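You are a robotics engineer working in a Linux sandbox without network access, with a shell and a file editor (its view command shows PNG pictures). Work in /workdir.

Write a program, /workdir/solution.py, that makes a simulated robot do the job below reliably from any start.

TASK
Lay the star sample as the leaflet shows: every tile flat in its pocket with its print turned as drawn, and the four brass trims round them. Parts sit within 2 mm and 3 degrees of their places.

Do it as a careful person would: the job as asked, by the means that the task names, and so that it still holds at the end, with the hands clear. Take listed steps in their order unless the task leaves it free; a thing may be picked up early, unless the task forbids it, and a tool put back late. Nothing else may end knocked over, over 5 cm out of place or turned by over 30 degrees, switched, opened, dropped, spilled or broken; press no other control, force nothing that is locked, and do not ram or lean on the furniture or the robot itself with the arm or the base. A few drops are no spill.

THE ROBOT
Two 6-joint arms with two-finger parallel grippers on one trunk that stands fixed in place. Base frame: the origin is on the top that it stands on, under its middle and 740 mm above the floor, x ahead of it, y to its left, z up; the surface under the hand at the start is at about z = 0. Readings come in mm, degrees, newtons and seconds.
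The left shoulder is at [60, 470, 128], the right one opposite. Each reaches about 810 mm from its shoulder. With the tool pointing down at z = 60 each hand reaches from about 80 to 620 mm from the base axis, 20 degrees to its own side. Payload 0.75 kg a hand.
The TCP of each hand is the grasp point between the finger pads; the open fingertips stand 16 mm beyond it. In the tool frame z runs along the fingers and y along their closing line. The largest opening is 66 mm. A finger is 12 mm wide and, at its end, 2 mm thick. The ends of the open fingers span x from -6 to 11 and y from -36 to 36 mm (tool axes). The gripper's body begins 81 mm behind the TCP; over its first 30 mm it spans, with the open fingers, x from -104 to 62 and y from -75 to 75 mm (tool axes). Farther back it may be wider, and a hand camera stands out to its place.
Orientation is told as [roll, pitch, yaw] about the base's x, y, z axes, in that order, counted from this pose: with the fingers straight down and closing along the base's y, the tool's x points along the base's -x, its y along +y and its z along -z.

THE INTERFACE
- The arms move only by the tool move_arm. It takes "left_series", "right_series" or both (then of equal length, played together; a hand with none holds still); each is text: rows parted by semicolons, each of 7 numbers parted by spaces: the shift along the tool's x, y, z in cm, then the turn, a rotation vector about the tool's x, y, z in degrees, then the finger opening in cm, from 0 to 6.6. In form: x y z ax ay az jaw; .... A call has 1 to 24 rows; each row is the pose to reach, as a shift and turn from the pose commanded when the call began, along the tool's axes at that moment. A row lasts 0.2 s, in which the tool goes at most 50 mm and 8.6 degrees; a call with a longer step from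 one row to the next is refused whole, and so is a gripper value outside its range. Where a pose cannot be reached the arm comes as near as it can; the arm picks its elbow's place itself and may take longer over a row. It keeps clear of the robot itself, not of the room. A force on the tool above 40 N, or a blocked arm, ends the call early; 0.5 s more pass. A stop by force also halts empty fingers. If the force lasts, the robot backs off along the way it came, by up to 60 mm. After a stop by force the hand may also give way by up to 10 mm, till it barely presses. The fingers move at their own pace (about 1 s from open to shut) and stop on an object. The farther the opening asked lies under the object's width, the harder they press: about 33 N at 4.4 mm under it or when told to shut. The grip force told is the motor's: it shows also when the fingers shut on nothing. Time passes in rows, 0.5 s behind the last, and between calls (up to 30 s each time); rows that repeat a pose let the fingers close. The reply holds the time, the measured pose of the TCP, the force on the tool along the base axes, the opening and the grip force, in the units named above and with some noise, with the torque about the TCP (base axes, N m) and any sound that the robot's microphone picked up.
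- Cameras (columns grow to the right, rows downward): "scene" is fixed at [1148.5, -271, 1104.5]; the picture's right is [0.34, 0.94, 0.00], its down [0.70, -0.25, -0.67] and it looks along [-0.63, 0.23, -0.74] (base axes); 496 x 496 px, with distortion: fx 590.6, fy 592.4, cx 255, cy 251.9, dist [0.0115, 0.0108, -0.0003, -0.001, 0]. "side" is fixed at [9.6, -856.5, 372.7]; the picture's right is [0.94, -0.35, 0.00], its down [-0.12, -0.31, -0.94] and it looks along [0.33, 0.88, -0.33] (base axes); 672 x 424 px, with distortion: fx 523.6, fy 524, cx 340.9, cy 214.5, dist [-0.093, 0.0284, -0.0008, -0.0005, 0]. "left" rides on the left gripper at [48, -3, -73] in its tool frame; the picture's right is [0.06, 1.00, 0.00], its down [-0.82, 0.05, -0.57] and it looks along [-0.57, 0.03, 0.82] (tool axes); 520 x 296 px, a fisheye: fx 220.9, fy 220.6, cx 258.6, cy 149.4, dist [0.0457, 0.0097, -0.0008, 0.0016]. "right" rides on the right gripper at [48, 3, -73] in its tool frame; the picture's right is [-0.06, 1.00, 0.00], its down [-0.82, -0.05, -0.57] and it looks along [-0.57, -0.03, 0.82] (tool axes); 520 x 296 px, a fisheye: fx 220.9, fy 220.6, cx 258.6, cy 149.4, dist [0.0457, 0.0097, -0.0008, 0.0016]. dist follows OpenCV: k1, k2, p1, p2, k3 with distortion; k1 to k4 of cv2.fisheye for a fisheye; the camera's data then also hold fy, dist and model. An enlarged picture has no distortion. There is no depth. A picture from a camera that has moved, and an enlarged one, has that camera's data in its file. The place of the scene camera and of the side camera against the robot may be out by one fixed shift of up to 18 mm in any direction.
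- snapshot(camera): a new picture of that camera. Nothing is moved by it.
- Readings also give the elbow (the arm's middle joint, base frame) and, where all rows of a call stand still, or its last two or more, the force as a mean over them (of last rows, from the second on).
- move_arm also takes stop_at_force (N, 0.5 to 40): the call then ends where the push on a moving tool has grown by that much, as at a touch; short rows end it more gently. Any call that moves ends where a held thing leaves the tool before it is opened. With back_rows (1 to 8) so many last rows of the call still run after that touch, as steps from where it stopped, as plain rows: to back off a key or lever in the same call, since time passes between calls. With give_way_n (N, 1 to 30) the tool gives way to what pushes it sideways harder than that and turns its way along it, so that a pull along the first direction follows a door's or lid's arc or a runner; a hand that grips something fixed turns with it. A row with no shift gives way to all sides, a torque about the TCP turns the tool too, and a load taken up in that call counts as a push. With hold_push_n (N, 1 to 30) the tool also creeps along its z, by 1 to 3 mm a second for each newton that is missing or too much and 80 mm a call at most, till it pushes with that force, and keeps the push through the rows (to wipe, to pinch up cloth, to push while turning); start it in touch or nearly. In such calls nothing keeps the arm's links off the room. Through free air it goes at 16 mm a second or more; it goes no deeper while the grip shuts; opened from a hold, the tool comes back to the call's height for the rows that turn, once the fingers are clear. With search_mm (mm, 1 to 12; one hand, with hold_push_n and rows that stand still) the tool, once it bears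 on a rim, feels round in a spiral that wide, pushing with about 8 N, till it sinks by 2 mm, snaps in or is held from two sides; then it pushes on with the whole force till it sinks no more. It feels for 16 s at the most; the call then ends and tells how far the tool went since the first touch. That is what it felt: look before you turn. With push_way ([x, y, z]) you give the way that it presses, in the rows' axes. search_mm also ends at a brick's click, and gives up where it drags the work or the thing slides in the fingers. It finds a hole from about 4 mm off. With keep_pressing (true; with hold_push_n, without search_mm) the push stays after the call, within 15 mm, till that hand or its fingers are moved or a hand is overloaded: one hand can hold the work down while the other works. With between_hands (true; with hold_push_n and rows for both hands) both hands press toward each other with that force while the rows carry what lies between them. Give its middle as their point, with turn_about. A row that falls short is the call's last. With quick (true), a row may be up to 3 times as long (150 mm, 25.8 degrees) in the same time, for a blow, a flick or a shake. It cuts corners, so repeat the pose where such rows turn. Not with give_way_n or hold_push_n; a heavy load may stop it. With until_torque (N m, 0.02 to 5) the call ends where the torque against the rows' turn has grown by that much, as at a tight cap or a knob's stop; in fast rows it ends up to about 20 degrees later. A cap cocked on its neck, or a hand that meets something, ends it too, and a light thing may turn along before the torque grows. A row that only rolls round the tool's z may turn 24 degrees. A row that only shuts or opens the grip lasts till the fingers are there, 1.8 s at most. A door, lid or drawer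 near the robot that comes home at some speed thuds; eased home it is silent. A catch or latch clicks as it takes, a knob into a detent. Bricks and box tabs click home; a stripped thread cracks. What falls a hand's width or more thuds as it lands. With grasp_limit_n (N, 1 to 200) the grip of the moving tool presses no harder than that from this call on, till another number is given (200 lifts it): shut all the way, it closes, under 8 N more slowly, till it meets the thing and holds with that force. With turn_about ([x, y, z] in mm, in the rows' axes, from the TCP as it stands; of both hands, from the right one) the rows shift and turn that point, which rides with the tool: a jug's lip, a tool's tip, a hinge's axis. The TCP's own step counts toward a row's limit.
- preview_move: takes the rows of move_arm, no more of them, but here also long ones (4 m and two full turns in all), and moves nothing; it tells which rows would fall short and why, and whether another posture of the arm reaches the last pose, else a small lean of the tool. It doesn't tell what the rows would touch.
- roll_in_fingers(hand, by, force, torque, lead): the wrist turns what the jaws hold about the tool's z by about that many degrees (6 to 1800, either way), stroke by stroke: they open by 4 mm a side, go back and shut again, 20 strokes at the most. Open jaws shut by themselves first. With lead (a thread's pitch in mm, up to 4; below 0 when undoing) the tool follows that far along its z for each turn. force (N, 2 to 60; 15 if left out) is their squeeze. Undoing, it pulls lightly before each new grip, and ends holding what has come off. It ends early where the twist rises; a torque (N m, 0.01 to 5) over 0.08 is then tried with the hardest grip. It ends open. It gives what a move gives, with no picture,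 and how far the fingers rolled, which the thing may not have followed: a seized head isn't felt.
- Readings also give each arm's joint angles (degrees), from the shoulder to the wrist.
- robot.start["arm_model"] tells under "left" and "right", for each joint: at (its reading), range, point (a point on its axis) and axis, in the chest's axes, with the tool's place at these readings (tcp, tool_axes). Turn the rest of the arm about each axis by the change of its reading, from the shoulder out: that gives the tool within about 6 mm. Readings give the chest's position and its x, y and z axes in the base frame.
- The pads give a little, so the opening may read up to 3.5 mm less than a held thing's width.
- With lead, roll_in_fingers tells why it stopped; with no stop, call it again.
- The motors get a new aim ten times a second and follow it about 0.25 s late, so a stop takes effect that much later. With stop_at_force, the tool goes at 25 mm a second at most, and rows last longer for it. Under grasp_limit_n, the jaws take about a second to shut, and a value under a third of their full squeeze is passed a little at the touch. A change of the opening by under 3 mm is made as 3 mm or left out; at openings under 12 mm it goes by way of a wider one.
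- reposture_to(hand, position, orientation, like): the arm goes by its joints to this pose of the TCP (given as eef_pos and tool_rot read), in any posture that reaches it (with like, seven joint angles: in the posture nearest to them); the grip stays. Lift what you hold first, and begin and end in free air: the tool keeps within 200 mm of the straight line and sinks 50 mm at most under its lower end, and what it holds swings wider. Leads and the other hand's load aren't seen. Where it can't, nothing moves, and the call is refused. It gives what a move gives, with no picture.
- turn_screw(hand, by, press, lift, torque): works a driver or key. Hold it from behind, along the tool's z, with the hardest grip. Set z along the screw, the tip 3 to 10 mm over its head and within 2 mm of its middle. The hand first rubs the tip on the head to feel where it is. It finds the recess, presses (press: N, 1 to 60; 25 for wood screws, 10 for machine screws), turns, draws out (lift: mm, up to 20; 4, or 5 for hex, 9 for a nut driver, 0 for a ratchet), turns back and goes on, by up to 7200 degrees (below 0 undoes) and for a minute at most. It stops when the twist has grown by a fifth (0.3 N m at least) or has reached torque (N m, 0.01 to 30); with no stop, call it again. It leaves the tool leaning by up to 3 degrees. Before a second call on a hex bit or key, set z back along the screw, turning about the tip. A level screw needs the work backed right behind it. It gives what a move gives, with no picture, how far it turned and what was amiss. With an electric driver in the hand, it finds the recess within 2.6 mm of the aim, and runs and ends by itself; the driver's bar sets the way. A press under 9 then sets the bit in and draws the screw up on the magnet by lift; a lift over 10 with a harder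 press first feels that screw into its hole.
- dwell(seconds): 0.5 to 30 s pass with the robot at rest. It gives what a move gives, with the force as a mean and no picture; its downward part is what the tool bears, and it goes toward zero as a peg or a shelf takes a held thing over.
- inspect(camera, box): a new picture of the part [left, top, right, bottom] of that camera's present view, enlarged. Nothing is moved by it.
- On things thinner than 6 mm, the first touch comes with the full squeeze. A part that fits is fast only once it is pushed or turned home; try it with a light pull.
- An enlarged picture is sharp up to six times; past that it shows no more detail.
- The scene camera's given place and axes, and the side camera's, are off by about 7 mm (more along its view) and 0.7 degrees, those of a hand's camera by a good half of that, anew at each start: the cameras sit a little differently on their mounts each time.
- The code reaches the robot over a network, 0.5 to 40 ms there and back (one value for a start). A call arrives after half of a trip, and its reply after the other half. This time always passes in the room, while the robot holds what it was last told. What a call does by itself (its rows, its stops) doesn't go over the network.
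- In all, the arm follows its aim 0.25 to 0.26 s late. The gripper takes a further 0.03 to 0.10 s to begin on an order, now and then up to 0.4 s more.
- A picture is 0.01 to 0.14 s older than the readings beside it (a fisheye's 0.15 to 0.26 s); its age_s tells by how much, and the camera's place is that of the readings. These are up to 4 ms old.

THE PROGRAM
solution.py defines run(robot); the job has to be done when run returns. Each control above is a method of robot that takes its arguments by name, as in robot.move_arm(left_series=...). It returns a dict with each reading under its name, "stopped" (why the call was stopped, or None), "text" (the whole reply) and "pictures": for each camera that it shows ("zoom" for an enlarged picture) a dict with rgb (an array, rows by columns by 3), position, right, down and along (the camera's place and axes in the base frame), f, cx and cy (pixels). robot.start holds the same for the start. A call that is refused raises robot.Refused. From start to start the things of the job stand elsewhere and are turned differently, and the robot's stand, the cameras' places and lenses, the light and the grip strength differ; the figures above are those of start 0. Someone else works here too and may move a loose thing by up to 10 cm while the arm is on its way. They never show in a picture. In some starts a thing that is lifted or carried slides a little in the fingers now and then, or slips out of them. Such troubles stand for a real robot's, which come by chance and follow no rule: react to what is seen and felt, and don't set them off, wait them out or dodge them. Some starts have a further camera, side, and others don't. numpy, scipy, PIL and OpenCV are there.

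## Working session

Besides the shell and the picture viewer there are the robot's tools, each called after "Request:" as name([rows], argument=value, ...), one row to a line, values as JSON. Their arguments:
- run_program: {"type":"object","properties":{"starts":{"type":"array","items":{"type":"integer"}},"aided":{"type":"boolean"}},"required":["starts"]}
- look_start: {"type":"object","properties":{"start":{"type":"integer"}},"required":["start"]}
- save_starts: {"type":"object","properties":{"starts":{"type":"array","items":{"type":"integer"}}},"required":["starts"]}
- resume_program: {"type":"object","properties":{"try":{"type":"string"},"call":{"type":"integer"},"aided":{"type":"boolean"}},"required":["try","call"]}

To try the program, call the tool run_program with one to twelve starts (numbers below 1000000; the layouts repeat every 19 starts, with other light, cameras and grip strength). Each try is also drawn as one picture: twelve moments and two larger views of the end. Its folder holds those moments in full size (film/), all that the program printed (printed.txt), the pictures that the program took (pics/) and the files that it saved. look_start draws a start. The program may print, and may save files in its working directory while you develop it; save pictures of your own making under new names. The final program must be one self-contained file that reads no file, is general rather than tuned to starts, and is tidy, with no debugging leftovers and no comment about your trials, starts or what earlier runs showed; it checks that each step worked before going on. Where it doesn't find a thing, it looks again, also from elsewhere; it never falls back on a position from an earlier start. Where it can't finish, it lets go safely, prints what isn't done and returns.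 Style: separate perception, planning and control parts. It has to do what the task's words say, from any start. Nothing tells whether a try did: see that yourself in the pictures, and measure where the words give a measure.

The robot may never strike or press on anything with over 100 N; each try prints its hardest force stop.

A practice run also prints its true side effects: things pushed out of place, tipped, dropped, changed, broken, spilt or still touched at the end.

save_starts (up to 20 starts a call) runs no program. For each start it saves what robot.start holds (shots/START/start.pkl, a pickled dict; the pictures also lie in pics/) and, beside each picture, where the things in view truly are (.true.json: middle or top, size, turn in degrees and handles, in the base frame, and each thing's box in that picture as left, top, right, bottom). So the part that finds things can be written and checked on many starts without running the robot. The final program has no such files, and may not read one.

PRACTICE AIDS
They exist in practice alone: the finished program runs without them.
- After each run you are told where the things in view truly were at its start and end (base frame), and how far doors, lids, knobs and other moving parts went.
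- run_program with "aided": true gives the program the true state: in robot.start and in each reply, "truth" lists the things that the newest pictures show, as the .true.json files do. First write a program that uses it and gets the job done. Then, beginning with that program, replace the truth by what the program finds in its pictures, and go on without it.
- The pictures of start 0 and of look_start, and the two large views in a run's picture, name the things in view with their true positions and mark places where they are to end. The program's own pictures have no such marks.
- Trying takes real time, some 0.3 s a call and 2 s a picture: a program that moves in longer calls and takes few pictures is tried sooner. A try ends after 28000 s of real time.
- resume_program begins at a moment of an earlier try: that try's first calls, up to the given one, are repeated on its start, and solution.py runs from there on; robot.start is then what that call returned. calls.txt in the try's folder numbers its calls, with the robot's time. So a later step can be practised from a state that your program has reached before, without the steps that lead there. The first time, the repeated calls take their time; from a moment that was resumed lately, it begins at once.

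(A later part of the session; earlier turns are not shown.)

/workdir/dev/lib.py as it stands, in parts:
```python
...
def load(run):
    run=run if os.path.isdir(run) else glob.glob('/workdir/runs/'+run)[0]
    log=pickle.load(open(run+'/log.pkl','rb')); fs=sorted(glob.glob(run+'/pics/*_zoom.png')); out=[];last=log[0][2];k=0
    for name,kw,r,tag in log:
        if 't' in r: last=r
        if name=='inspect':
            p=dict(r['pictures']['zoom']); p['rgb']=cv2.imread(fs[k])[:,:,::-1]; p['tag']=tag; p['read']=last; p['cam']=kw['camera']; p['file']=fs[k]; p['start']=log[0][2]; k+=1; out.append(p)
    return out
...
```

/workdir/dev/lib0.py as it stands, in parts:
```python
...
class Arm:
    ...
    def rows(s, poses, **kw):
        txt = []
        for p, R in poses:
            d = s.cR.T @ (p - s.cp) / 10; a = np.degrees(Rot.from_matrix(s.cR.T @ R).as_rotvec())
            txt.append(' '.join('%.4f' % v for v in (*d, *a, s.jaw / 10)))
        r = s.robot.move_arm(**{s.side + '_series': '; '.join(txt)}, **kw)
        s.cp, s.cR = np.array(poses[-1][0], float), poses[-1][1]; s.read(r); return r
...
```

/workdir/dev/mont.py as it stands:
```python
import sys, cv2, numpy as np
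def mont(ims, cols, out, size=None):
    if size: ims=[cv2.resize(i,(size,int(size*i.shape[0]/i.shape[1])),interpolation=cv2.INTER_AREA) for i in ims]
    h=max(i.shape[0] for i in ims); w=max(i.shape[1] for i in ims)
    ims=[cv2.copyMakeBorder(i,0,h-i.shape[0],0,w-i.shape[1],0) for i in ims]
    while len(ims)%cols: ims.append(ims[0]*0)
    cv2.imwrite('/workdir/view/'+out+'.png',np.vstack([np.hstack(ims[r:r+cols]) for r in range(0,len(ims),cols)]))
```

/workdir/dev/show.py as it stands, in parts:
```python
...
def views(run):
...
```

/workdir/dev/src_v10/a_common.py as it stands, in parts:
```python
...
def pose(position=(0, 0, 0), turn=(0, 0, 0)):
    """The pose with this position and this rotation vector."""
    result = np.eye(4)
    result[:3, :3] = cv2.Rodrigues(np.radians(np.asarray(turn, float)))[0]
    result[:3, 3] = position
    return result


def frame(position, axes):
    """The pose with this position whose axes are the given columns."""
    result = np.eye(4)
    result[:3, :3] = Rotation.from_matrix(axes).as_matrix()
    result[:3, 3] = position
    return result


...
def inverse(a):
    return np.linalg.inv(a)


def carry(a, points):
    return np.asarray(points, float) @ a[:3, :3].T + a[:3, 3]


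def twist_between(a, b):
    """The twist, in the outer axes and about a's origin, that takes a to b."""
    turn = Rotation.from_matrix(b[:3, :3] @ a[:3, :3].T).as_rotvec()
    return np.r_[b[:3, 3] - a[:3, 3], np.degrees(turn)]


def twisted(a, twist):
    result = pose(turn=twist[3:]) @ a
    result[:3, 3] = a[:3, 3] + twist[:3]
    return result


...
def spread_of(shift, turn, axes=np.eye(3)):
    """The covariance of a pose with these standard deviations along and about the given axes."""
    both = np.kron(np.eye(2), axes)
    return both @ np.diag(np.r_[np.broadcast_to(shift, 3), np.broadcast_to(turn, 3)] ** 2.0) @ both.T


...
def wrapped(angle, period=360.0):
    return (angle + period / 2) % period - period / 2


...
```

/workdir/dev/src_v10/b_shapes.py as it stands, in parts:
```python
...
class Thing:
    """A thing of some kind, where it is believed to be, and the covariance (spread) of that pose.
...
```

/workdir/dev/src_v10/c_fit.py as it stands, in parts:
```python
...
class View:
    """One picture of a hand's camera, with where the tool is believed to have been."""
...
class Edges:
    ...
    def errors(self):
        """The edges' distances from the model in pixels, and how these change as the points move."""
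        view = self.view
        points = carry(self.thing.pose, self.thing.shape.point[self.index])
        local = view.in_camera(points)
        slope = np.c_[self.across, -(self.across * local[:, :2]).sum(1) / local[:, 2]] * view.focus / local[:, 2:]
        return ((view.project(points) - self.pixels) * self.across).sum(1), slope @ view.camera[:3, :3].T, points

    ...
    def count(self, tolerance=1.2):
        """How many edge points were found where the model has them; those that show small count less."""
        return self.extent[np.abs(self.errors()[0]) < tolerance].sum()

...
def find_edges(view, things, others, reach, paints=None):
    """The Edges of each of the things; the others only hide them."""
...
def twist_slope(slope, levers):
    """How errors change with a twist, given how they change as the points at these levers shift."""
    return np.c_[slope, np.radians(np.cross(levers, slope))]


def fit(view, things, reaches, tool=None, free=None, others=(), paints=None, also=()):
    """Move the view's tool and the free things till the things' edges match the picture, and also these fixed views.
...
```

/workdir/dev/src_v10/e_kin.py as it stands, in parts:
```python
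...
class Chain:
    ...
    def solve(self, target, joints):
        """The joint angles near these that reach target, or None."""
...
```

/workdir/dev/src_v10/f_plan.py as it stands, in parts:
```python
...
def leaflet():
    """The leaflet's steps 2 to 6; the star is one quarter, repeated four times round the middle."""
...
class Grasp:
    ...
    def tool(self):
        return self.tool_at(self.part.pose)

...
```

```bash
cd /workdir; sed -n 938,968p solution.py; sed -n 1246,1258p solution.py; sed -n 1360,1378p solution.py; sed -n 1594,1604p solution.py; cat dev/ver.py | head -60; for k in 79 100; do cat runs/033_start$k/printed.txt; done; ls shots | tr '\n' ' '
```

```text
HAND_BODY = np.array(list(itertools.product((-104, 62), (-75, 75), (-81, -111))), float)
CAMERA_PLACE, WRIST = np.array([48.0, 0.0, -73.0]), np.array([0.0, 0.0, -160.0])


class Slot:
    """The place of one part in the grid's axes, the leaflet's step that fills it, and what lies there."""

    def __init__(self, step, kind, place):
        self.step, self.kind, self.pose, self.part = step, kind, place, None

    def __str__(self):
        return f"the {self.kind} {'' if self.kind == 'trim' else 'tile '}of step {self.step} at " \
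               f"({self.pose[0, 3]:.0f}, {self.pose[1, 3]:.0f}) mm from the grid's middle"

    def places(self):
        """The poses in which a part is right here: a corner tile's star looks the same four ways round."""
        return [self.pose @ pose(turn=(0, 0, yaw)) for yaw in ((0, 90, 180, 270) if self.kind == "corner" else (0,))]


def leaflet():
    """The leaflet's steps 2 to 6; the star is one quarter, repeated four times round the middle."""
    near, far = PITCH / 2, 3 * PITCH / 2
    quarter = [("centre", near, near, 180), ("point", far, near, -90), ("point", near, far, 90),
               ("corner", far, far, 0), ("trim", 0, TRIM_RADIUS, 0)]
    slots = []
    for turn, (kind, x, y, yaw) in itertools.product((0, 90, 180, 270), quarter):
        place = pose(turn=(0, 0, turn)) @ pose((x, y, FLOOR), (0, 0, yaw))
        point_step = 3 if abs(place[0, 3]) > abs(place[1, 3]) else 4
        slots.append(Slot({"centre": 2, "point": point_step, "corner": 5, "trim": 6}[kind], kind, place))
    return sorted(slots, key=lambda slot: slot.step)

        if not self.reaches(tool):
            raise Mishap("a pose is out of reach")
        return self.chain.reach(twisted(tool, -self.drift), self.offsets)

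    def look(self, box=WIDE):
        picture = self.robot.inspect(camera=self.side, box=list(box))["pictures"]["zoom"]
        if box not in self.mounts:
            axes = np.transpose([picture["right"], picture["down"], picture["along"]])
            self.mounts[box] = inverse(self.reading) @ frame(picture["position"], axes)
            self.mounts[box][:3, 3] = next(iter(self.mounts.values()))[:3, 3]
        return View(picture, self.mount_error @ self.mounts[box], self.tool, self.width, self.white)

    def lead(self, joints, way=0.0):
        self.grid, self.loose, self.slots = Thing("grid", pose((300, 0, 0))), [], leaflet()
        self.busy, self.boards = None, []

    @property
    def laid(self):
        return [slot.part for slot in self.slots if slot.part]

    @property
    def solids(self):
        """The grid as a block as high as its ribs, and the four sides of its rim."""
        return [Thing("grid", self.grid.pose, SHAPES["block"]),
                *(Thing("grid", self.grid.pose @ pose(turn=yaw * UP), SHAPES["rim"]) for yaw in (0, 90, 180, 270))]

    @property
    def obstacles(self):
        return [*self.loose, *self.laid, *self.solids]

    @property
    def busy_first(self):
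    def doubtful(self):
        """The slots whose parts do not show in their places in views of the whole sample."""
        unseen = [slot for slot in self.slots if slot.part]
        for yaw in (90, 180, -90):
            if unseen:
                found = self.view_down(self.grid.pose, height=280.0, yaws=(yaw, yaw + 30, yaw - 30)).landmarks
                unseen = [slot for slot in unseen
                          if found[slot.part].count(1.6) < 0.7 * max(found[slot.part].expected, 30)]
        return unseen

    def free_hands(self):
"""Checks the true end poses of a run's tiles, pasted or read from the run folder."""
Mishap: stopped in row 11 (left hand): the held thing left the tool; the commanded pose is now the measured one
The sample is laid.
The sample is laid.
0 1 10 11 12 13 14 15 16 17 18 2 3 4 5 6 7 8 9 
```

```bash
cd /workdir/dev; cat > a33.py <<'E'
"""Offline measurement: bundle-adjusts the last overview pictures of a run, with every part free."""
from lib import *
def zooms(r): return sorted(glob.glob(r+'/pics/*_zoom.png'),key=lambda f:int(f.split('/')[-1].split('_')[0]))
def mk(f):
    p=json.load(open(f[:-4]+'.json')); p['rgb']=cv2.imread(f)[:,:,::-1]
    C=frame(p['position'],np.array([p['right'],p['down'],p['along']]).T)
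    M=frame((48,0,-73),np.array([[0,1,0],[-.82,0,-.57],[-.57,0,.82]]).T)
    v=View(p,np.eye(4),C,66.0); v.riders=[]
    dark=((v.rgb.max(2)-v.rgb.min(2))<0.12*v.rgb.mean(2)+3)&(v.rgb.mean(2)<125)
    dark=cv2.morphologyEx(dark.astype(np.uint8),cv2.MORPH_OPEN,np.ones((9,9),np.uint8))
    n,lab,st,_=cv2.connectedComponentsWithStats(dark); mask=np.zeros_like(dark)
    for k in range(1,n):
        if st[k,4]>4000: mask|=(lab==k).astype(np.uint8)
    mask=cv2.dilate(mask,np.ones((11,11),np.uint8)); old=v.cover
    v.cover=lambda things,margin=4: np.where(mask>0,1e4,old(things,margin)).astype(np.float32)
    return v
def audit(r):
    K=int(r.split('start')[1]); g=json.load(open(f'/workdir/shots/{K%19}/pics/000_scene.true.json'))['things'][0]
    G=pose((*g['centre'][:2],0),(0,0,wrapped(g['yaw'],90)))
    slots=leaflet(); parts=[Thing(s.kind,G@s.pose) for s in slots]; grid=Thing('grid',G); views=[]
    for f in zooms(r)[-4:]:
        v=mk(f); C=v.tool
        if C[2,3]<150: continue
        best=None
        for t in itertools.product((-3,0,3),(-3,0,3)):
            v.tool=C@pose(turn=(*t,0))
            found=fit(v,parts,(25,16,10,6,3,2),tool=spread_of(15,4))
            sc=sum(e.count() for e in found.values())/max(sum(e.expected for e in found.values()),1)
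            if best is None or sc>best[0]: best=(sc,v.tool)
            if sc>0.8: break
        v.tool=best[1]; v.score=best[0]
        if best[0]>0.6: views.append(v)
    nominal=[p.pose.copy() for p in parts]; N=6*(len(views)+len(parts))
    for reach in (4,3,2,2):
        founds=[find_edges(v,parts,[],reach) for v in views]
        for scale in (1.5,.8,.5):
            A=np.zeros((N,N)); b=np.zeros(N)
            for k,p in enumerate(parts):
                S=np.linalg.inv(spread_of(5,5) if p.kind=='trim' or k==FREE else spread_of((1,1,.05),(.05,.05,2)))
                A[6*k:6*k+6,6*k:6*k+6]=S; b[6*k:6*k+6]=S@twist_between(p.pose,nominal[k])
            for j,(v,found) in enumerate(zip(views,founds)):
                o=6*(len(parts)+j); A[o:o+6,o:o+6]+=np.eye(6)*1e-4
                for k,p in enumerate(parts):
                    e=found[p]; err,slope,pts=e.errors(); rows=np.zeros((len(err),N))
                    rows[:,o:o+6]=-twist_slope(slope,pts-v.tool[:3,3]); rows[:,6*k:6*k+6]=twist_slope(slope,pts-p.position)
                    w=e.weight/(1+(err/scale)**2)**2/0.5**2; A+=rows.T@(rows*w[:,None]); b-=rows.T@(w*err)
            x=np.linalg.solve(A,b)
            for k,p in enumerate(parts): p.pose=twisted(p.pose,x[6*k:6*k+6])
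            for j,v in enumerate(views): v.tool=twisted(v.tool,x[6*(len(parts)+j):][:6])
    sd=np.sqrt(np.diag(np.linalg.inv(A)))
    out=[f'== {K}: {len(views)} views {[round(v.score,2) for v in views]}']; T=[]
    for k,(p,n) in enumerate(zip(parts,nominal)):
        d=twist_between(np.eye(4),inverse(n)@p.pose); cnt=sum(f[p].count() for f in founds); ex=sum(f[p].expected for f in founds)
        if p.kind=='trim':
            top=carry(inverse(n)@p.pose,[(0,0,18)])[0]-(0,0,18)
            out.append(f'  trim top {top} turn(roll,pitch,yaw) {d[3:]} edges {cnt:.0f}/{ex} sd {sd[6*k:6*k+6].round(1)}')
        else: T.append((np.linalg.norm(d[:2]),abs(d[5]),cnt/max(ex,1),cnt))
    T=np.array(T); out.append(f'  tiles: max shift {T[:,0].max():.2f} max yaw {T[:,1].max():.2f} least share {T[:,2].min():.2f} least count {T[:,3].min():.0f}')
    return '\n'.join(out)
FREE=-1
if __name__=='__main__':
    from multiprocessing import Pool
    runs=sorted(glob.glob('/workdir/runs/033_*'),key=lambda r:int(r.split('start')[1]))
    with Pool(4) as P:
        for o in P.imap(audit,runs): print(o,flush=True)
E
OMP_NUM_THREADS=1 timeout 560 python3 a33.py
```

```text
== 52: 3 views [np.float64(0.81), np.float64(0.9), np.float64(0.93)]
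  trim top [ 1.68  1.76 -1.59] turn(roll,pitch,yaw) [-0.39 -0.54 -0.5 ] edges 127/135 sd [2.5 2.  2.8 4.8 2.1 1.2]
  trim top [ 2.45  0.79 -0.24] turn(roll,pitch,yaw) [-1.53  0.25  0.17] edges 160/166 sd [1.5 0.9 1.4 1.1 4.3 0.7]
  trim top [-0.75 -0.69  0.47] turn(roll,pitch,yaw) [0.48 0.54 0.26] edges 68/92 sd [1.5 1.8 2.2 4.7 3.1 1.7]
  trim top [0.05 0.4  0.09] turn(roll,pitch,yaw) [-3.75  0.14 -0.05] edges 119/122 sd [0.7 5.  2.2 1.4 1.8 0.6]
  tiles: max shift 0.77 max yaw 0.66 least share 0.62 least count 85
== 53: 3 views [np.float64(0.86), np.float64(0.95), np.float64(0.93)]
  trim top [ 0.03  0.67 -0.45] turn(roll,pitch,yaw) [-0.23  0.11  0.09] edges 116/162 sd [5.  2.1 3.3 4.8 2.8 1.5]
  trim top [-0.02 -0.03  0.52] turn(roll,pitch,yaw) [-3.28 -0.07 -0.01] edges 146/156 sd [0.7 5.  1.9 1.8 1.8 0.7]
  trim top [ 0.14  0.31 -0.83] turn(roll,pitch,yaw) [-0.16  0.49  0.36] edges 78/120 sd [5.  2.1 3.2 4.8 2.5 1.3]
  trim top [ 0.07  0.82 -0.85] turn(roll,pitch,yaw) [-0.31  0.24  0.31] edges 111/116 sd [1.7 5.  1.3 1.  4.8 0.8]
  tiles: max shift 0.91 max yaw 0.58 least share 0.70 least count 109
== 54: 3 views [np.float64(0.84), np.float64(0.93), np.float64(0.97)]
  trim top [ 0.39  0.71 -0.03] turn(roll,pitch,yaw) [ 0.05 -0.05 -0.24] edges 119/126 sd [1.4 2.1 3.4 4.8 2.9 1.5]
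  trim top [0.08 0.34 0.37] turn(roll,pitch,yaw) [-0.06  0.25 -0.01] edges 146/150 sd [1.8 5.  2.6 2.3 4.8 1. ]
  trim top [1.24 0.45 0.1 ] turn(roll,pitch,yaw) [-0.1  -0.36 -0.13] edges 89/98 sd [2.5 2.  3.3 4.6 2.7 1.4]
  trim top [-1.2   0.22 -0.19] turn(roll,pitch,yaw) [0.79 0.03 0.1 ] edges 68/79 sd [2.2 2.5 4.1 3.3 3.5 1.5]
  tiles: max shift 0.93 max yaw 0.82 least share 0.75 least count 56
== 79: 3 views [np.float64(0.77), np.float64(0.94), np.float64(0.93)]
  trim top [-0.05  0.71  0.21] turn(roll,pitch,yaw) [-0.18 -0.16 -0.17] edges 111/112 sd [5.  2.3 3.8 4.8 3.5 1.7]
  trim top [0.06 0.32 0.21] turn(roll,pitch,yaw) [-0.07  0.18  0.02] edges 138/149 sd [1.9 5.  2.8 2.4 4.8 1.1]
  trim top [0.33 0.43 0.24] turn(roll,pitch,yaw) [-1.01 -0.23 -0.06] edges 68/75 sd [2.9 2.  4.1 3.3 3.4 1.7]
  trim top [-0.93  0.52 -0.23] turn(roll,pitch,yaw) [0.84 0.96 0.51] edges 65/80 sd [2.4 2.9 4.2 3.7 3.7 1.8]
  tiles: max shift 0.91 max yaw 0.44 least share 0.79 least count 56
== 100: 3 views [np.float64(0.83), np.float64(0.97), np.float64(0.97)]
  trim top [-0.03  0.78  0.42] turn(roll,pitch,yaw) [-0.18 -0.08  0.07] edges 94/97 sd [5.  2.5 4.5 4.9 4.4 2.2]
  trim top [ 0.06  0.04 -0.29] turn(roll,pitch,yaw) [-0.04  0.21  0.21] edges 104/111 sd [2.4 5.  3.8 3.2 4.8 1.7]
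  trim top [-2.04  0.22 -0.93] turn(roll,pitch,yaw) [-0.25 -0.76 -0.62] edges 112/115 sd [1.5 1.8 2.5 4.8 1.9 0.9]
  trim top [-0.35  0.46  0.15] turn(roll,pitch,yaw) [0.27 0.45 0.2 ] edges 89/107 sd [2.2 1.2 3.7 2.3 4.7 1.1]
  tiles: max shift 0.63 max yaw 0.68 least share 0.86 least count 111
== 215: 3 views [np.float64(0.87), np.float64(0.96), np.float64(0.96)]
  trim top [ 0.02  1.47 -1.27] turn(roll,pitch,yaw) [-0.53  0.08  0.1 ] edges 134/144 sd [5.  1.6 1.2 4.8 1.1 0.8]
  trim top [ 0.84 -0.24  0.28] turn(roll,pitch,yaw) [ 0.05  0.1  -0.12] edges 118/138 sd [1.8 1.3 2.5 1.4 4.8 0.8]
  trim top [-0.04  0.15 -0.14] turn(roll,pitch,yaw) [-0.05 -0.12  0.09] edges 108/121 sd [5.  1.7 2.2 4.8 1.7 0.7]
  trim top [ 0.79  0.69 -0.45] turn(roll,pitch,yaw) [-0.27  0.41  0.27] edges 87/114 sd [1.9 1.6 2.6 1.5 4.8 0.9]
  tiles: max shift 0.68 max yaw 0.53 least share 0.75 least count 115
== 330: 4 views [np.float64(0.85), np.float64(0.9), np.float64(0.93), np.float64(0.92)]
  trim top [ 0.02  1.15 -0.83] turn(roll,pitch,yaw) [-0.4   0.07 -0.14] edges 123/146 sd [5.  2.2 3.4 4.8 2.7 1.4]
  trim top [ 1.38  0.82 -0.38] turn(roll,pitch,yaw) [-0.41 -0.07 -0.07] edges 183/206 sd [1.6 1.  1.2 1.1 4.7 0.7]
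  trim top [-0.63  0.4  -0.38] turn(roll,pitch,yaw) [-0.1  -0.37 -0.17] edges 120/148 sd [1.7 1.9 2.7 4.8 1.8 1. ]
  trim top [-0.48  0.57  0.18] turn(roll,pitch,yaw) [-3.89  0.26  0.12] edges 160/181 sd [0.8 1.1 2.  1.5 2.  0.6]
  tiles: max shift 0.75 max yaw 0.59 least share 0.73 least count 122
== 445: 3 views [np.float64(0.81), np.float64(0.92), np.float64(0.96)]
  trim top [0.   0.8  0.55] turn(roll,pitch,yaw) [-0.17 -0.   -0.19] edges 96/116 sd [5.  2.4 4.5 4.9 4.4 2.1]
  trim top [ 0.05  0.72 -0.53] turn(roll,pitch,yaw) [-0.23 -0.19 -0.09] edges 111/129 sd [2.2 1.3 3.6 3.  4.8 1.6]
  trim top [-0.21  0.82 -1.17] turn(roll,pitch,yaw) [-0.34 -0.72 -0.28] edges 81/94 sd [5.  1.8 2.7 4.8 2.3 0.9]
  trim top [0.19 0.02 0.19] turn(roll,pitch,yaw) [ 0.01 -0.81 -0.54] edges 66/76 sd [2.1 2.7 3.5 2.8 4.8 1.4]
  tiles: max shift 0.67 max yaw 0.55 least share 0.85 least count 83
== 560: 3 views [np.float64(0.88), np.float64(0.9), np.float64(0.91)]
  trim top [ 0.13  1.12 -0.63] turn(roll,pitch,yaw) [-0.37  0.44  0.11] edges 102/104 sd [5.  2.1 3.1 4.8 2.7 1.4]
  trim top [ 0.12  0.14 -0.19] turn(roll,pitch,yaw) [-0.49  0.38  0.06] edges 142/144 sd [1.  5.  2.  1.7 2.  0.7]
  trim top [-0.72  1.31 -1.32] turn(roll,pitch,yaw) [ 0.41 -0.35 -0.28] edges 80/105 sd [1.1 1.4 1.7 2.9 2.4 1.3]
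  trim top [-0.23  1.01 -1.29] turn(roll,pitch,yaw) [0.07 0.52 0.53] edges 119/126 sd [1.5 1.  1.3 1.  3.9 0.7]
  tiles: max shift 1.05 max yaw 0.73 least share 0.60 least count 99
== 675: 4 views [np.float64(0.83), np.float64(0.93), np.float64(0.95), np.float64(0.93)]
  trim top [-1.69  0.65  0.95] turn(roll,pitch,yaw) [-0.1   0.82  0.3 ] edges 104/110 sd [2.5 1.5 1.3 4.8 3.7 1.8]
  trim top [ 0.    0.71 -0.27] turn(roll,pitch,yaw) [-0.23  0.02  0.17] edges 147/165 sd [2.2 5.  3.7 3.2 4.8 1.7]
  trim top [-0.18  0.49 -1.42] turn(roll,pitch,yaw) [-0.27 -0.65 -0.34] edges 140/150 sd [5.  1.7 2.4 4.8 2.1 0.9]
  trim top [-1.07 -0.78  0.79] turn(roll,pitch,yaw) [ 0.71 -1.13 -0.43] edges 122/149 sd [1.3 1.  1.4 2.1 3.8 1.1]
  tiles: max shift 0.83 max yaw 0.59 least share 0.75 least count 113
== 1000: 4 views [np.float64(0.84), np.float64(0.84), np.float64(0.88), np.float64(0.84)]
  trim top [ 1.13 -0.14  0.49] turn(roll,pitch,yaw) [ 0.09 -0.59  0.05] edges 137/168 sd [2.8 2.1 4.2 4.8 4.1 1.9]
  trim top [ 0.72 -0.05  0.07] turn(roll,pitch,yaw) [ 0.28 -0.6  -0.33] edges 164/214 sd [2.1 1.  3.4 2.1 4.7 1. ]
  trim top [-0.86  0.59 -1.05] turn(roll,pitch,yaw) [-0.34 -0.28 -0.01] edges 155/164 sd [1.5 1.8 2.8 4.8 2.2 1. ]
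  trim top [-1.02  0.65 -0.92] turn(roll,pitch,yaw) [-0.97  0.16  0.24] edges 110/135 sd [2.  1.8 3.4 3.1 4.4 1.6]
  tiles: max shift 1.12 max yaw 0.62 least share 0.77 least count 121
== 2027: 3 views [np.float64(0.86), np.float64(0.93), np.float64(0.96)]
  trim top [-0.03  0.74 -0.03] turn(roll,pitch,yaw) [-0.21 -0.09 -0.03] edges 141/142 sd [5.  1.7 1.2 4.7 1.2 0.7]
  trim top [-0.01  0.31  0.05] turn(roll,pitch,yaw) [-0.08 -0.03 -0.09] edges 109/111 sd [2.  5.  2.6 2.2 4.8 1.2]
  trim top [ 0.89  0.51 -0.51] turn(roll,pitch,yaw) [-0.24  0.19  0.05] edges 123/137 sd [1.1 1.7 2.4 4.7 1.6 0.6]
  trim top [ 0.12  0.73 -0.25] turn(roll,pitch,yaw) [-0.23  0.38  0.22] edges 70/96 sd [2.3 5.  3.8 3.2 4.8 1.6]
  tiles: max shift 0.55 max yaw 0.76 least share 0.64 least count 110
```

```bash
cd /workdir; cat dev/b.sh; ls src; cat dev/t39.py; grep -n "audit" -r src dev/*.py | head -20
```

```text
#!/bin/sh
cd /workdir/dev; cat ../src/[a-z]_*.py "$@" wrap.py > ../solution.py; python3 -m py_compile ../solution.py
a_common.py
b_shapes.py
c_fit.py
d_find.py
e_kin.py
f_plan.py
g_arm.py
h_bench.py
i_hands.py
j_job.py
from show import *
get,N=views('032_start75'); F=pickle.load(open('/workdir/runs/032_start75/fits.pkl','rb'))
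for n in (248,249,258,259):
    v,f=get(n,0); hold=[x for x in F if x['n']==n and 'hold' in x][0]['hold']; v.opening=11.2; v.riders=finger_corners(11.2)
    for reach,give in ((8,2.0),(30,6.0)):
        seen=Thing('trim',v.tool@hold); e=fit(v,[seen],narrowing(reach),free={seen:spread_of((2*give,1.0,2*give),(0.5,give,1.0),v.tool[:3,:3])})[seen]
        print(n,reach,'%.2f'%e.share(1.8),twist_between(hold,inverse(v.tool)@seen.pose),np.sqrt(np.diag(e.spread)))
dev/a33.py:17:def audit(r):
dev/a33.py:65:        for o in P.imap(audit,runs): print(o,flush=True)
dev/au.py:6:    for k,n,m in re.findall(r'audit (\d) (\d+) (\d+)',open(d+'/dbg.txt').read()):
dev/audit.py:2:def audit(job):
dev/audit.py:17:            dbg('audit', k, n, REC.npic - 1)
dev/audit.py:18:        except Exception as e: dbg('audit failed', k, repr(e))
dev/audit.py:23:    if len(self.open_slots()) < 4: audit(self)
```

```bash
cd /workdir; sed -n 1201,1512p solution.py
```

```text
class Arm:
    """Brings the fingers to poses in the room, allowing for the joints' offsets, sag and friction.

    A joint only follows once its command is some way ahead, so the commands lead the joints by the middle
    (sag) and the half width (slack) of that dead band. Both are learned further from every small step.
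    """

    SCATTER = np.array([0.08, 0.14, 0.18, 0.15, 0.2, 0.18])

    def __init__(self, robot, side):
        self.robot, self.side, self.outward = robot, side, 1 if side == "left" else -1
        self.chain = Chain(robot.start, side)
        self.offsets, self.drift = np.zeros(6), np.zeros(6)
        self.sag, self.slack = np.array([0, -1.1, -0.58, 0, 0, 0]), np.array([0.3, 0.66, 0.43, 0.07, 0.13, 0.18])
        self.mounts, self.mount_error, self.white = {}, np.eye(4), np.ones(3)
        self.opening, self.load, self.troubles = FULL_OPENING, None, []
        self.read(robot.start)
        self.command = self.reading

    def read(self, reply):
        def value(name):
            return np.array(reply[f"{self.side}_{name}"], float)
        axes = Rotation.from_euler("xyz", value("tool_rot"), degrees=True).as_matrix() @ TOOL_DOWN
        self.reading, self.all_joints = frame(value("eef_pos"), axes), value("joint angles")
        joints = self.chain.solve(self.reading, self.all_joints[Chain.JOINTS])
        self.joints = self.all_joints[Chain.JOINTS] if joints is None else joints
        self.width = float(value("grip_width"))

    @property
    def tool(self):
        """Where the tool is believed to be in truth."""
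        return twisted(self.chain.place(self.joints + self.offsets), self.drift)

    @property
    def holds(self):
        return self.load is not None and abs(self.width - self.load.breadth + 1) < 2.5

    def locate(self, tool):
        """Take it that the tool is now at this pose."""
        self.drift = twist_between(self.chain.place(self.joints + self.offsets), tool)

    def reaches(self, tool):
        return self.chain.reach(twisted(tool, -self.drift), self.offsets) is not None

    def joints_for(self, tool):
        if not self.reaches(tool):
            raise Mishap("a pose is out of reach")
        return self.chain.reach(twisted(tool, -self.drift), self.offsets)

    def look(self, box=WIDE):
        picture = self.robot.inspect(camera=self.side, box=list(box))["pictures"]["zoom"]
        if box not in self.mounts:
            axes = np.transpose([picture["right"], picture["down"], picture["along"]])
            self.mounts[box] = inverse(self.reading) @ frame(picture["position"], axes)
            self.mounts[box][:3, 3] = next(iter(self.mounts.values()))[:3, 3]
        return View(picture, self.mount_error @ self.mounts[box], self.tool, self.width, self.white)

    def lead(self, joints, way=0.0):
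        """The pose to command for these angles when the joints move this way; the shoulder lags more far out."""
        far = np.eye(6)[1] * (self.chain.span(joints) - 450) / 100
        return self.chain.place(joints + self.sag - 0.28 * far + way * (self.slack + 0.1 * far))

    def call(self, control, **arguments):
        try:
            reply = control(**arguments)
        except self.robot.Refused as refusal:
            raise Mishap(str(refusal)) from refusal
        self.read(reply)
        if reply["stopped"] or "out of reach" in reply["text"]:
            self.command = self.lead(self.joints)
            raise Mishap(reply["stopped"] or "the arm fell short of its way")

    def send(self, poses):
        """Command these poses, one row each or as many as the step to it needs."""
        steps = []
        for before, after in zip([self.command, *poses], poses):
            step = twist_between(before, after)
            count = int(max(np.linalg.norm(step[:3]) / 49, np.linalg.norm(step[3:]) / 8.4)) + 1
            steps += [twisted(before, step * (k + 1) / count) for k in range(count)]
        for first in range(0, len(steps), 24):
            part, back = steps[first:first + 24], inverse(self.command)
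            twists = [twist_between(np.eye(4), back @ each) for each in part]
            rows = [" ".join(f"{v:.4f}" for v in (*t[:3] / 10, *t[3:], self.opening / 10)) for t in twists]
            self.call(self.robot.move_arm, **{f"{self.side}_series": "; ".join(rows)})
            self.command = part[-1]

    def move(self, *tools, pace=30.0):
        """Move the tool through these poses on straight lines."""
        path, way, rows = [self.joints], np.zeros(6), []
        for tool in tools:
            path += self.chain.line(path[-1], self.joints_for(tool), pace)
        if any(joints is None for joints in path):
            raise Mishap("the way is out of reach")
        for before, after in zip(path, path[1:]):
            way = np.where(np.abs(after - before) > 0.01, np.sign(after - before), way)
            rows += [self.lead(joints, way) for joints in ([after] if rows else [before, after])]
        self.send([*rows, rows[-1], self.lead(path[-1])])

    def miss(self, tool):
        """The twist that the fingertips still have to make, in the level axes of that pose."""
        twist = twist_between(self.tool @ pose(FINGERTIP), tool @ pose(FINGERTIP))
        return (twist.reshape(2, 3) @ heading(tool)).ravel()

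    def nudge(self, tool, tolerance, clearance=0.0):
        """One small step toward a pose, or to clearance mm above it.

        Every joint that moves ends a little off, so of the three big ones only those move that have to.
        """
        now, slope = self.chain.forward(self.joints + self.offsets)
        slope[:3] += np.radians(np.cross(slope[3:].T, now[:3, :3] @ FINGERTIP)).T
        slope = np.kron(np.eye(2), heading(tool).T) @ slope / tolerance[:, None]
        miss, choices = self.miss(tool) / tolerance, []
        for big in itertools.product((0, 1), repeat=3):
            moved = np.r_[big, 1, 1, 1]
            solver = np.linalg.pinv(slope * moved)
            spread = np.linalg.norm(slope * moved * self.SCATTER, axis=1)
            if (np.abs(miss - slope @ solver @ miss) < 0.7).all():
                choices.append((spread @ spread, spread[2], moved, solver))
        _, spread, moved, solver = min(choices, key=lambda choice: choice[0])
        step = solver @ miss
        lift = max(clearance / tolerance[2], 1.2 * spread - 0.7, 0.0)
        if clearance:
            step += lift * np.linalg.pinv((slope * moved)[[0, 1, 2, 5]])[:, 2]
            way = np.sign(step)
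        else:
            way, step = np.sign(step), step + lift * solver[:, 2]
        way *= moved * np.clip(np.abs(step) / 0.1 + (np.arange(6) < 3), 0, 1)
        start, shares = self.joints, [0.3, 0.6, 0.8, 0.95, 1, 1] if np.abs(step).max() > 1 else [1, 1]
        self.send([*(self.lead(start + share * step, way) for share in shares), self.lead(start + step)])
        short = 0.12 * np.clip(start + step - self.joints, -0.6, 0.6) * (step * way > 0.2)
        self.sag, self.slack = self.sag + short, np.clip(self.slack + short * way, 0.03, 1.2)

    def grip(self, opening):
        self.opening = opening
        self.send([self.command])

    def reseat(self, tool):
        """Go to a pose in free air by the joints, which also tells again exactly what is commanded."""
        like = self.all_joints.copy()
        like[Chain.JOINTS] = self.joints_for(tool)
        command = self.lead(like[Chain.JOINTS])
        angles = Rotation.from_matrix(command[:3, :3] @ TOOL_DOWN).as_euler("xyz", degrees=True)
        self.call(self.robot.reposture_to, hand=self.side, position=command[:3, 3].tolist(),
                  orientation=angles.tolist(), like=like.tolist())
        self.command = command


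# ======================================================================================================
# Control: looking round and keeping track of what lies where
# ======================================================================================================

class Bench:
    """The two arms and all that is known of the grid, the loose parts and the laid ones.

    Only one arm, the busy one, works over the bench at a time; boards holds the middles of the parts' boards.
    """

    def __init__(self, robot):
        self.arms = [Arm(robot, "left"), Arm(robot, "right")]
        self.grid, self.loose, self.slots = Thing("grid", pose((300, 0, 0))), [], leaflet()
        self.busy, self.boards = None, []

    @property
    def laid(self):
        return [slot.part for slot in self.slots if slot.part]

    @property
    def solids(self):
        """The grid as a block as high as its ribs, and the four sides of its rim."""
        return [Thing("grid", self.grid.pose, SHAPES["block"]),
                *(Thing("grid", self.grid.pose @ pose(turn=yaw * UP), SHAPES["rim"]) for yaw in (0, 90, 180, 270))]

    @property
    def obstacles(self):
        return [*self.loose, *self.laid, *self.solids]

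    @property
    def busy_first(self):
        return sorted(self.arms, key=lambda arm: arm is not self.busy)

    def on_grid(self, part):
        return np.abs(carry(inverse(self.grid.pose) @ part.pose, part.shape.point)[:, :2]).max(1).min() < RIM_OUTER - 3

    def abuts(self, part):
        """Whether a loose trim meets a laid one, against which its end does not show."""
        return any(part.kind == other.kind == "trim" and other.distance(part.corners) < 4 for other in self.laid)

    def is_clear(self, part, place, margin):
        """Whether a part would keep this far from all other loose ones in that pose."""
        outline = carry(place, part.shape.point)
        return all(other.distance(outline) > margin for other in self.loose if other is not part)

    def spots(self, part):
        """The free poses in which a part can be put down for a while: before or behind the grid, or on a board."""
        away = RIM_OUTER + (35 if part.kind == "trim" else 55)
        middle = np.mean([board[1] for board in self.boards] or [0.0])
        spots = [pose((x, middle, 0), (0, 0, 90)) for x in self.grid.position[0] + (-away, away) if 105 < x < 465]
        spots += [pose((*board, BOARD_TOP)) for board in self.boards]
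        block = self.solids[0]
        return [spot @ pose(turn=turn * UP) for spot in spots for turn in (0, 180)
                if self.is_clear(part, spot, 15) and block.distance(carry(spot, part.shape.point) * (1, 1, 0)) > 12]

    def parking(self, arm):
        return tool_pose((230, arm.outward * 400, 230))

    def use(self, arm):
        """Let this arm (or none) have the bench: the other one goes up and to its own side."""
        if self.busy not in (arm, None):
            self.park(self.busy)
        self.busy = arm

    def park(self, arm):
        self.rise(arm, 130)
        arm.move(self.parking(arm), pace=45)

    def rise(self, arm, height):
        """Bring the fingertips straight up to at least this height, drawing in as far as the reach demands."""
        if fingertip_height(arm.tool) < height - 8:
            joints = arm.chain.drawn_in(twisted(at_height(arm.tool, height), -arm.drift), arm.joints + arm.offsets)
            if joints is None:
                raise Mishap("the hand cannot be raised")
            arm.move(twisted(arm.chain.place(joints), arm.drift), pace=20)

    def travel(self, arm, goal, opening=None):
        """Go to a pose above the work; large turns are made well back from the leaflet."""
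        self.use(arm)
        self.rise(arm, TRAVEL_HEIGHT)
        arm.drift, arm.opening, way = np.zeros(6), opening or arm.opening, []
        if abs(arm.joints_for(goal) - arm.joints)[5] > 50 or arm.load and arm.load.part.kind == "trim":
            way = [pose((370 - tool[0, 3], 0, 0)) @ tool for tool in (arm.tool, goal) if tool[0, 3] > 380]
        arm.move(*way, goal, pace=30 if arm.load else 45)

    def view_from(self, arm, tool, box=WIDE):
        self.travel(arm, tool, FULL_OPENING)
        return arm.look(box)

    def view_down(self, place, box=WIDE, **way):
        """A view from above a place, set right by the grid if the place is on it; the busy arm took it."""
        choice = overhead(self.busy_first, place, **way)
        if choice is None:
            raise Mishap("a place cannot be looked at")
        view = self.view_from(*choice, box)
        if np.abs(carry(inverse(self.grid.pose), place[:3, 3])[:2]).max() < RIM_OUTER:
            view.landmarks = self.sight_grid(self.busy, view, 1.5)
        return view

    def calibrate(self):
        """Find the grid, and learn from several views of it each camera's mount and each arm's joint offsets."""
        for _ in range(4):
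            try:
                self.free_hands()
                sightings = [sighting for arm in self.arms for sighting in self.study_grid(arm)]
                self.grid.pose, offsets = joint_offsets(sightings, self.grid.pose)
                for arm in self.arms:
                    arm.offsets, arm.drift = offsets[arm], np.zeros(6)
                first = self.arms[0]
                return self.sight_grid(first, self.view_from(first, tool_pose(self.grid.position + (-80, 80, 110))))
            except Mishap as mishap:
                print(f"Mishap: {mishap}")
        raise Mishap("the grid could not be made out")

    def study_grid(self, arm):
        """Sightings of the grid from four sides; the fingers, seen in all, tell how the camera is mounted."""
        views, joints = [self.find_grid(arm)], [arm.joints]
        floor = carry(self.grid.pose, [slot.pose[:3, 3] for slot in self.slots])
        colour = np.median(views[0].colours(floor, views[0].cover([]), 0.0), 0) * arm.white
        arm.white = colour / colour.mean()
        for x, y, yaw in ((-90, 70, 0), (-10, 40, 90), (40, 80, -120)):
            arm.move(tool_pose(self.grid.position + (x, arm.outward * y, 110), arm.outward * yaw), pace=45)
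            views.append(arm.look())
            joints.append(arm.joints)
        correction = fit_fingers(views)
        if correction is None:
            raise Mishap("the fingers could not be made out")
        arm.mount_error = correction @ arm.mount_error
        views[0].tool = views[0].tool @ inverse(correction)
        for k, view in enumerate(views):
            view.mount = correction @ view.mount
            if k:
                drift = twist_between(arm.chain.place(joints[k - 1]), views[k - 1].tool)
                view.tool = twisted(arm.chain.place(joints[k]), drift)
                self.sight_grid(arm, view, loose=3.0)
        return [(arm, angles, inverse(self.grid.pose) @ view.tool) for angles, view in zip(joints, views)]

    def find_grid(self, arm):
        """Find the grid afresh from high above; what is laid in it goes with it. Returns the view."""
        for x, y, yaw in ((230, 30, 0), (160, 90, 0), (280, 110, -40), (200, -20, 30)):
            view = self.view_from(arm, tool_pose((x, arm.outward * y, 230), arm.outward * yaw))
            place = locate_grid(view, [inverse(self.grid.pose) @ part.pose for part in self.laid], self.laid)
            if place is not None:
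                for part in self.laid:
                    part.pose = place @ inverse(self.grid.pose) @ part.pose
                self.grid.pose = place
                arm.locate(view.tool)
                return view
        raise Mishap("the grid is not in sight")

    def sight_grid(self, arm, view, loose=1.0, others=()):
        """Tell from a view where the tool is against the grid; loose scales how far off it may be.

        Returns the Edges of the grid and of each laid part.
        """
        believed, landmarks = view.tool, [self.grid, *self.laid]
        scale = loose * pixels_per_mm(view, carry(believed, FINGERTIP) * (1, 1, 0) + (0, 0, FLOOR))
        found = fit(view, landmarks, narrowing(max(5 * scale, 5)), spread_of(3 * loose, 0.7 * loose), others=others)
        expected = sum(edges.expected for edges in found.values())
        share = sum(edges.count(2.0) for edges in found.values()) / max(expected, 60)
        jump = twist_between(believed @ pose(FINGERTIP), view.tool @ pose(FINGERTIP))
        if share < 0.5 or np.linalg.norm(jump[:3]) > 9 * loose or np.linalg.norm(jump[3:]) > 2 * loose:
            raise GridLost("the grid is not where it was")
        arm.locate(view.tool)
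        return found
```

```bash
cd /workdir; sed -n 1800,2016p solution.py; sed -n 1084,1102p solution.py
```

```text
            free.move(backed(free.tool, 60), pace=15)
            bench.park(free)
        self.sight_load(taker)
        self.set_down(taker)

    def lies_right(self, part, place, view):
        self.bench.sight_grid(self.bench.busy, view, others=[part])
        off = misfit(view, part, place, self.bench.laid)
        return (off < ((3.2, 2.0) if part.kind == "trim" else 1.35)).all()

    def settle(self, part, place, glance):
        """Whether a part lies flat in a place; a tile that rests on a rib there is drawn off it.

        With glance, a tile is first looked at from where the busy hand is. A trim is looked at from over the
        tiles, since it gleams from straight above and mirrors the rim from outside.
        """
        bench = self.bench
        if part.kind == "trim":
            return self.lies_right(part, place, bench.view_down(place, side=-1, aside=-60.0))
        if glance and self.lies_right(part, place, bench.busy.look(CLOSE)):
            return True
        for tries_left in (3, 2, 1, 0):
            if self.lies_right(part, place, bench.view_down(place, CLOSE, height=170.0, yaws=(0, 90, 180, 270))):
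                return True
            if not tries_left or not is_near(part.pose, place):
                return False
            self.coax(part, place)

    def coax(self, tile, place):
        """Press lightly on a tile and draw it toward its pocket, on past it by what the arm gives."""
        bench, way = self.bench, twist_between(tile.pose, place) * (1, 1, 0, 0, 0, 1)
        choice = best_press(bench.busy_first, tile.pose)
        if choice is None:
            raise Mishap("a tile on a rib is out of reach")
        arm, tool = choice
        bench.travel(arm, at_height(tool, TRAVEL_HEIGHT), 24.0)
        bench.sight_grid(arm, arm.look(), others=[tile])
        pressing = at_height(tool, TILE_TOP - 1.5)
        arm.move(raised(pressing, 12), pace=12)
        arm.move(pressing, pace=3)
        arm.move(twisted(pressing, 1.2 * way + np.r_[3 * unit(way[:3]), 0, 0, 0]), pace=1.5)
        bench.rise(arm, TRAVEL_HEIGHT)
        tile.pose = twisted(tile.pose, twist_between(tile.pose, place) / 2)


# ======================================================================================================
# The job: the leaflet's steps in their order, and what to do after a mishap
# ======================================================================================================

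class Job:
    """Fills the slots step by step. After a mishap it looks where the part in hand has got to and takes that first.

    part is the one being handled, first the loose one to take before all others, trouble a mishap not yet mended.
    """

    ROUNDS = 30

    def __init__(self, robot):
        self.bench = Bench(robot)
        self.hands = Hands(self.bench)
        self.part = self.first = self.trouble = None

    def open_slots(self):
        return [slot for slot in self.bench.slots if not slot.part]

    def places(self, slot):
        return [self.bench.grid.pose @ place for place in slot.places()]

    def lay_sample(self):
        self.bench.calibrate()
        self.bench.survey()
        for _ in range(3):
            while self.open_slots():
                step = self.open_slots()[0].step
                self.persist(self.advance, lambda: all(slot.step != step for slot in self.open_slots()))
            self.persist(self.inspect_sample)
            if not self.open_slots():
                return

    def persist(self, action, done=None):
        """Repeat an action till done() holds, or else till it has once gone through; recover after each mishap."""
        for _ in range(self.ROUNDS):
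            try:
                if self.trouble:
                    self.recover()
                if not (done and done()):
                    action()
                if not done or done():
                    return
            except Mishap as mishap:
                print(f"Mishap: {mishap}")
                self.trouble, arm = mishap, self.bench.busy
                arm.troubles.append(arm.tool)
                if arm.load:
                    arm.load.part.pose = arm.tool @ arm.load.pose
        raise Mishap("too many tries have failed")

    def advance(self):
        """Lay one part of the step that is due, or else get one ready for that."""
        bench, kind = self.bench, self.open_slots()[0].kind
        stray = [part for part in bench.loose if bench.on_grid(part) and not part.rough]
        self.first = self.first if self.first in bench.loose else next(iter(stray), None)
        if self.first and (self.first.kind != kind or bench.abuts(self.first)):
            parts, tried = [], self.move_aside(self.first)
        else:
            parts, slots = bench.gather(kind), [slot for slot in self.open_slots() if slot.kind == kind]
            lying, upright = ([part for part in parts if on_its_side(part) == side] for side in (True, False))
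            pairs = pairings(bench.busy_first, upright, slots, bench.grid.pose, self.first)
            pairs = [(part, slot) for part, slot in pairs if bench.is_clear(part, self.places(slot)[0], 1.0)]
            tried = self.stand_up(lying) or any(step(*pair) for step in (self.lay, self.move_aside) for pair in pairs)
        if not tried:
            self.part = self.first or next(iter(parts), None)
            bench.loose = [part for part in bench.loose if not part.rough]
            raise Mishap(f"no {kind} part can be taken")

    def lay(self, part, slot):
        """Bring a part to its slot; returns whether there was a way to try that."""
        bench, places = self.bench, self.places(slot)
        choice = best_grasp(bench.arms, part, places, bench.obstacles)
        if not choice:
            return False
        (arm, grasp, k), self.part = choice, part
        self.hands.take(arm, grasp)
        self.hands.put(arm, slot.places()[k])
        self.accept(part, slot, places[k], glance=True)
        return True

    def accept(self, part, slot, place, glance=False):
        """Count a part as laid if it lies right in its slot; else it is a loose part, and the first to be taken."""
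        bench = self.bench
        bench.loose, slot.part = [each for each in bench.loose if each is not part], None
        if self.hands.settle(part, place, glance):
            slot.part, part.pose, part.rough, self.first = part, place, False, None
        else:
            self.first = bench.look_for(part)
        self.part = None

    def move_aside(self, part, slot=None):
        """Put a part on a free spot, one from which its slot can be reached; returns whether there was a way."""
        bench = self.bench
        spots = [spot for spot in bench.spots(part)
                 if not slot or leads_on(bench.arms, part.kind, spot, self.places(slot))]
        choice = best_grasp(bench.arms, part, spots, bench.obstacles)
        if not choice:
            return False
        (arm, grasp, k), self.part = choice, part
        self.hands.move_aside(arm, grasp, spots[k])
        self.first = bench.look_for(part)
        return True

    def stand_up(self, trims):
        """Stand up one of these lying trims; returns whether there was a way to try that."""
        bench = self.bench
        places = [place for slot in self.open_slots() for place in self.places(slot)]
        middle = np.clip(bench.grid.position, (250, -40, 0), (330, 40, 0))
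        for trim in trims:
            spots = [spot for spot in bench.spots(trim) if leads_on(bench.arms, "trim", spot, places)]
            choice = best_handover(bench.arms, trim, middle, spots, bench.obstacles)
            if choice:
                self.part = trim
                self.hands.stand_up(*choice)
                self.first = bench.look_for(trim)
                return True
        return False

    def inspect_sample(self):
        """Look over the finished sample, and closely at whatever does not plainly lie right."""
        for slot in self.bench.doubtful():
            self.part = slot.part
            self.accept(slot.part, slot, slot.part.pose)

    def recover(self):
        """Put back what is still held, find the grid again if need be, and see where the part in hand is now."""
        bench = self.bench
        bench.free_hands()
        if bench.busy.load:
            self.hands.set_down(bench.busy)
        if isinstance(self.trouble, GridLost):
            bench.find_grid(bench.busy)
        if self.part:
            self.part = self.first = bench.look_for(self.part)
        slots = self.open_slots()
        for slot in (slot for slot in slots if slot.step == slots[0].step):
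            for place in self.places(slot):
                if self.part and self.part.kind == slot.kind and is_near(self.part.pose, place):
                    self.accept(self.part, slot, place)
        self.part = self.trouble = None

    def finish(self):
        """Leave the hands empty and clear, and tell what is not done."""
        bench = self.bench
        for _ in range(3):
            try:
                if self.trouble:
                    bench.free_hands()
                if bench.busy and bench.busy.load:
                    self.hands.set_down(bench.busy)
                bench.use(None)
                break
            except Mishap as mishap:
                print(f"The hands are not clear yet: {mishap}")
                self.trouble = mishap
        for slot in self.open_slots():
            print(f"Not done: {slot}")
        if not self.open_slots():
            print("The sample is laid.")


def run(robot):
    job = Job(robot)
    try:
        job.lay_sample()
    except Exception as error:
        print(f"Giving up: {error!r}")
        job.trouble = error
    job.finish()
    cost, *choice = min(choices, key=lambda choice: choice[0], default=[np.inf])
    return choice if cost < np.inf else None


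def overhead(arms, place, height=240.0, yaws=(90, -90), side=0, aside=0.0):
    """The easiest (arm, pose), the first arm for choice, to look down on a place; or None.

    With the usual yaws the place's x runs across the picture. If it can, the view opens toward this side of the
    place's y, and the camera stands aside mm along that axis.
    """
    choices = []
    for (order, arm), yaw, lean, slant in itertools.product(enumerate(arms), yaws, (10, 18, 2), SLANTS):
        camera = tool_pose(place[:3, 3], yaw_of(place) + yaw, slant) @ pose((0, 0, place[2, 3] - height), (0, lean, 0))
        tool, offset = camera @ pose(-CAMERA_PLACE), carry(inverse(place), camera[:3, 3])[:2] - (0, aside)
        cost = strain(arm, tool) + stretch(arm, place) + abs(lean - 10) / 6 + np.linalg.norm(offset) / 8 + order
        choices.append((cost + 4 * (side * tool[:3, 0] @ place[:3, 1] > 0), arm, tool))
    return cheapest(choices)
```

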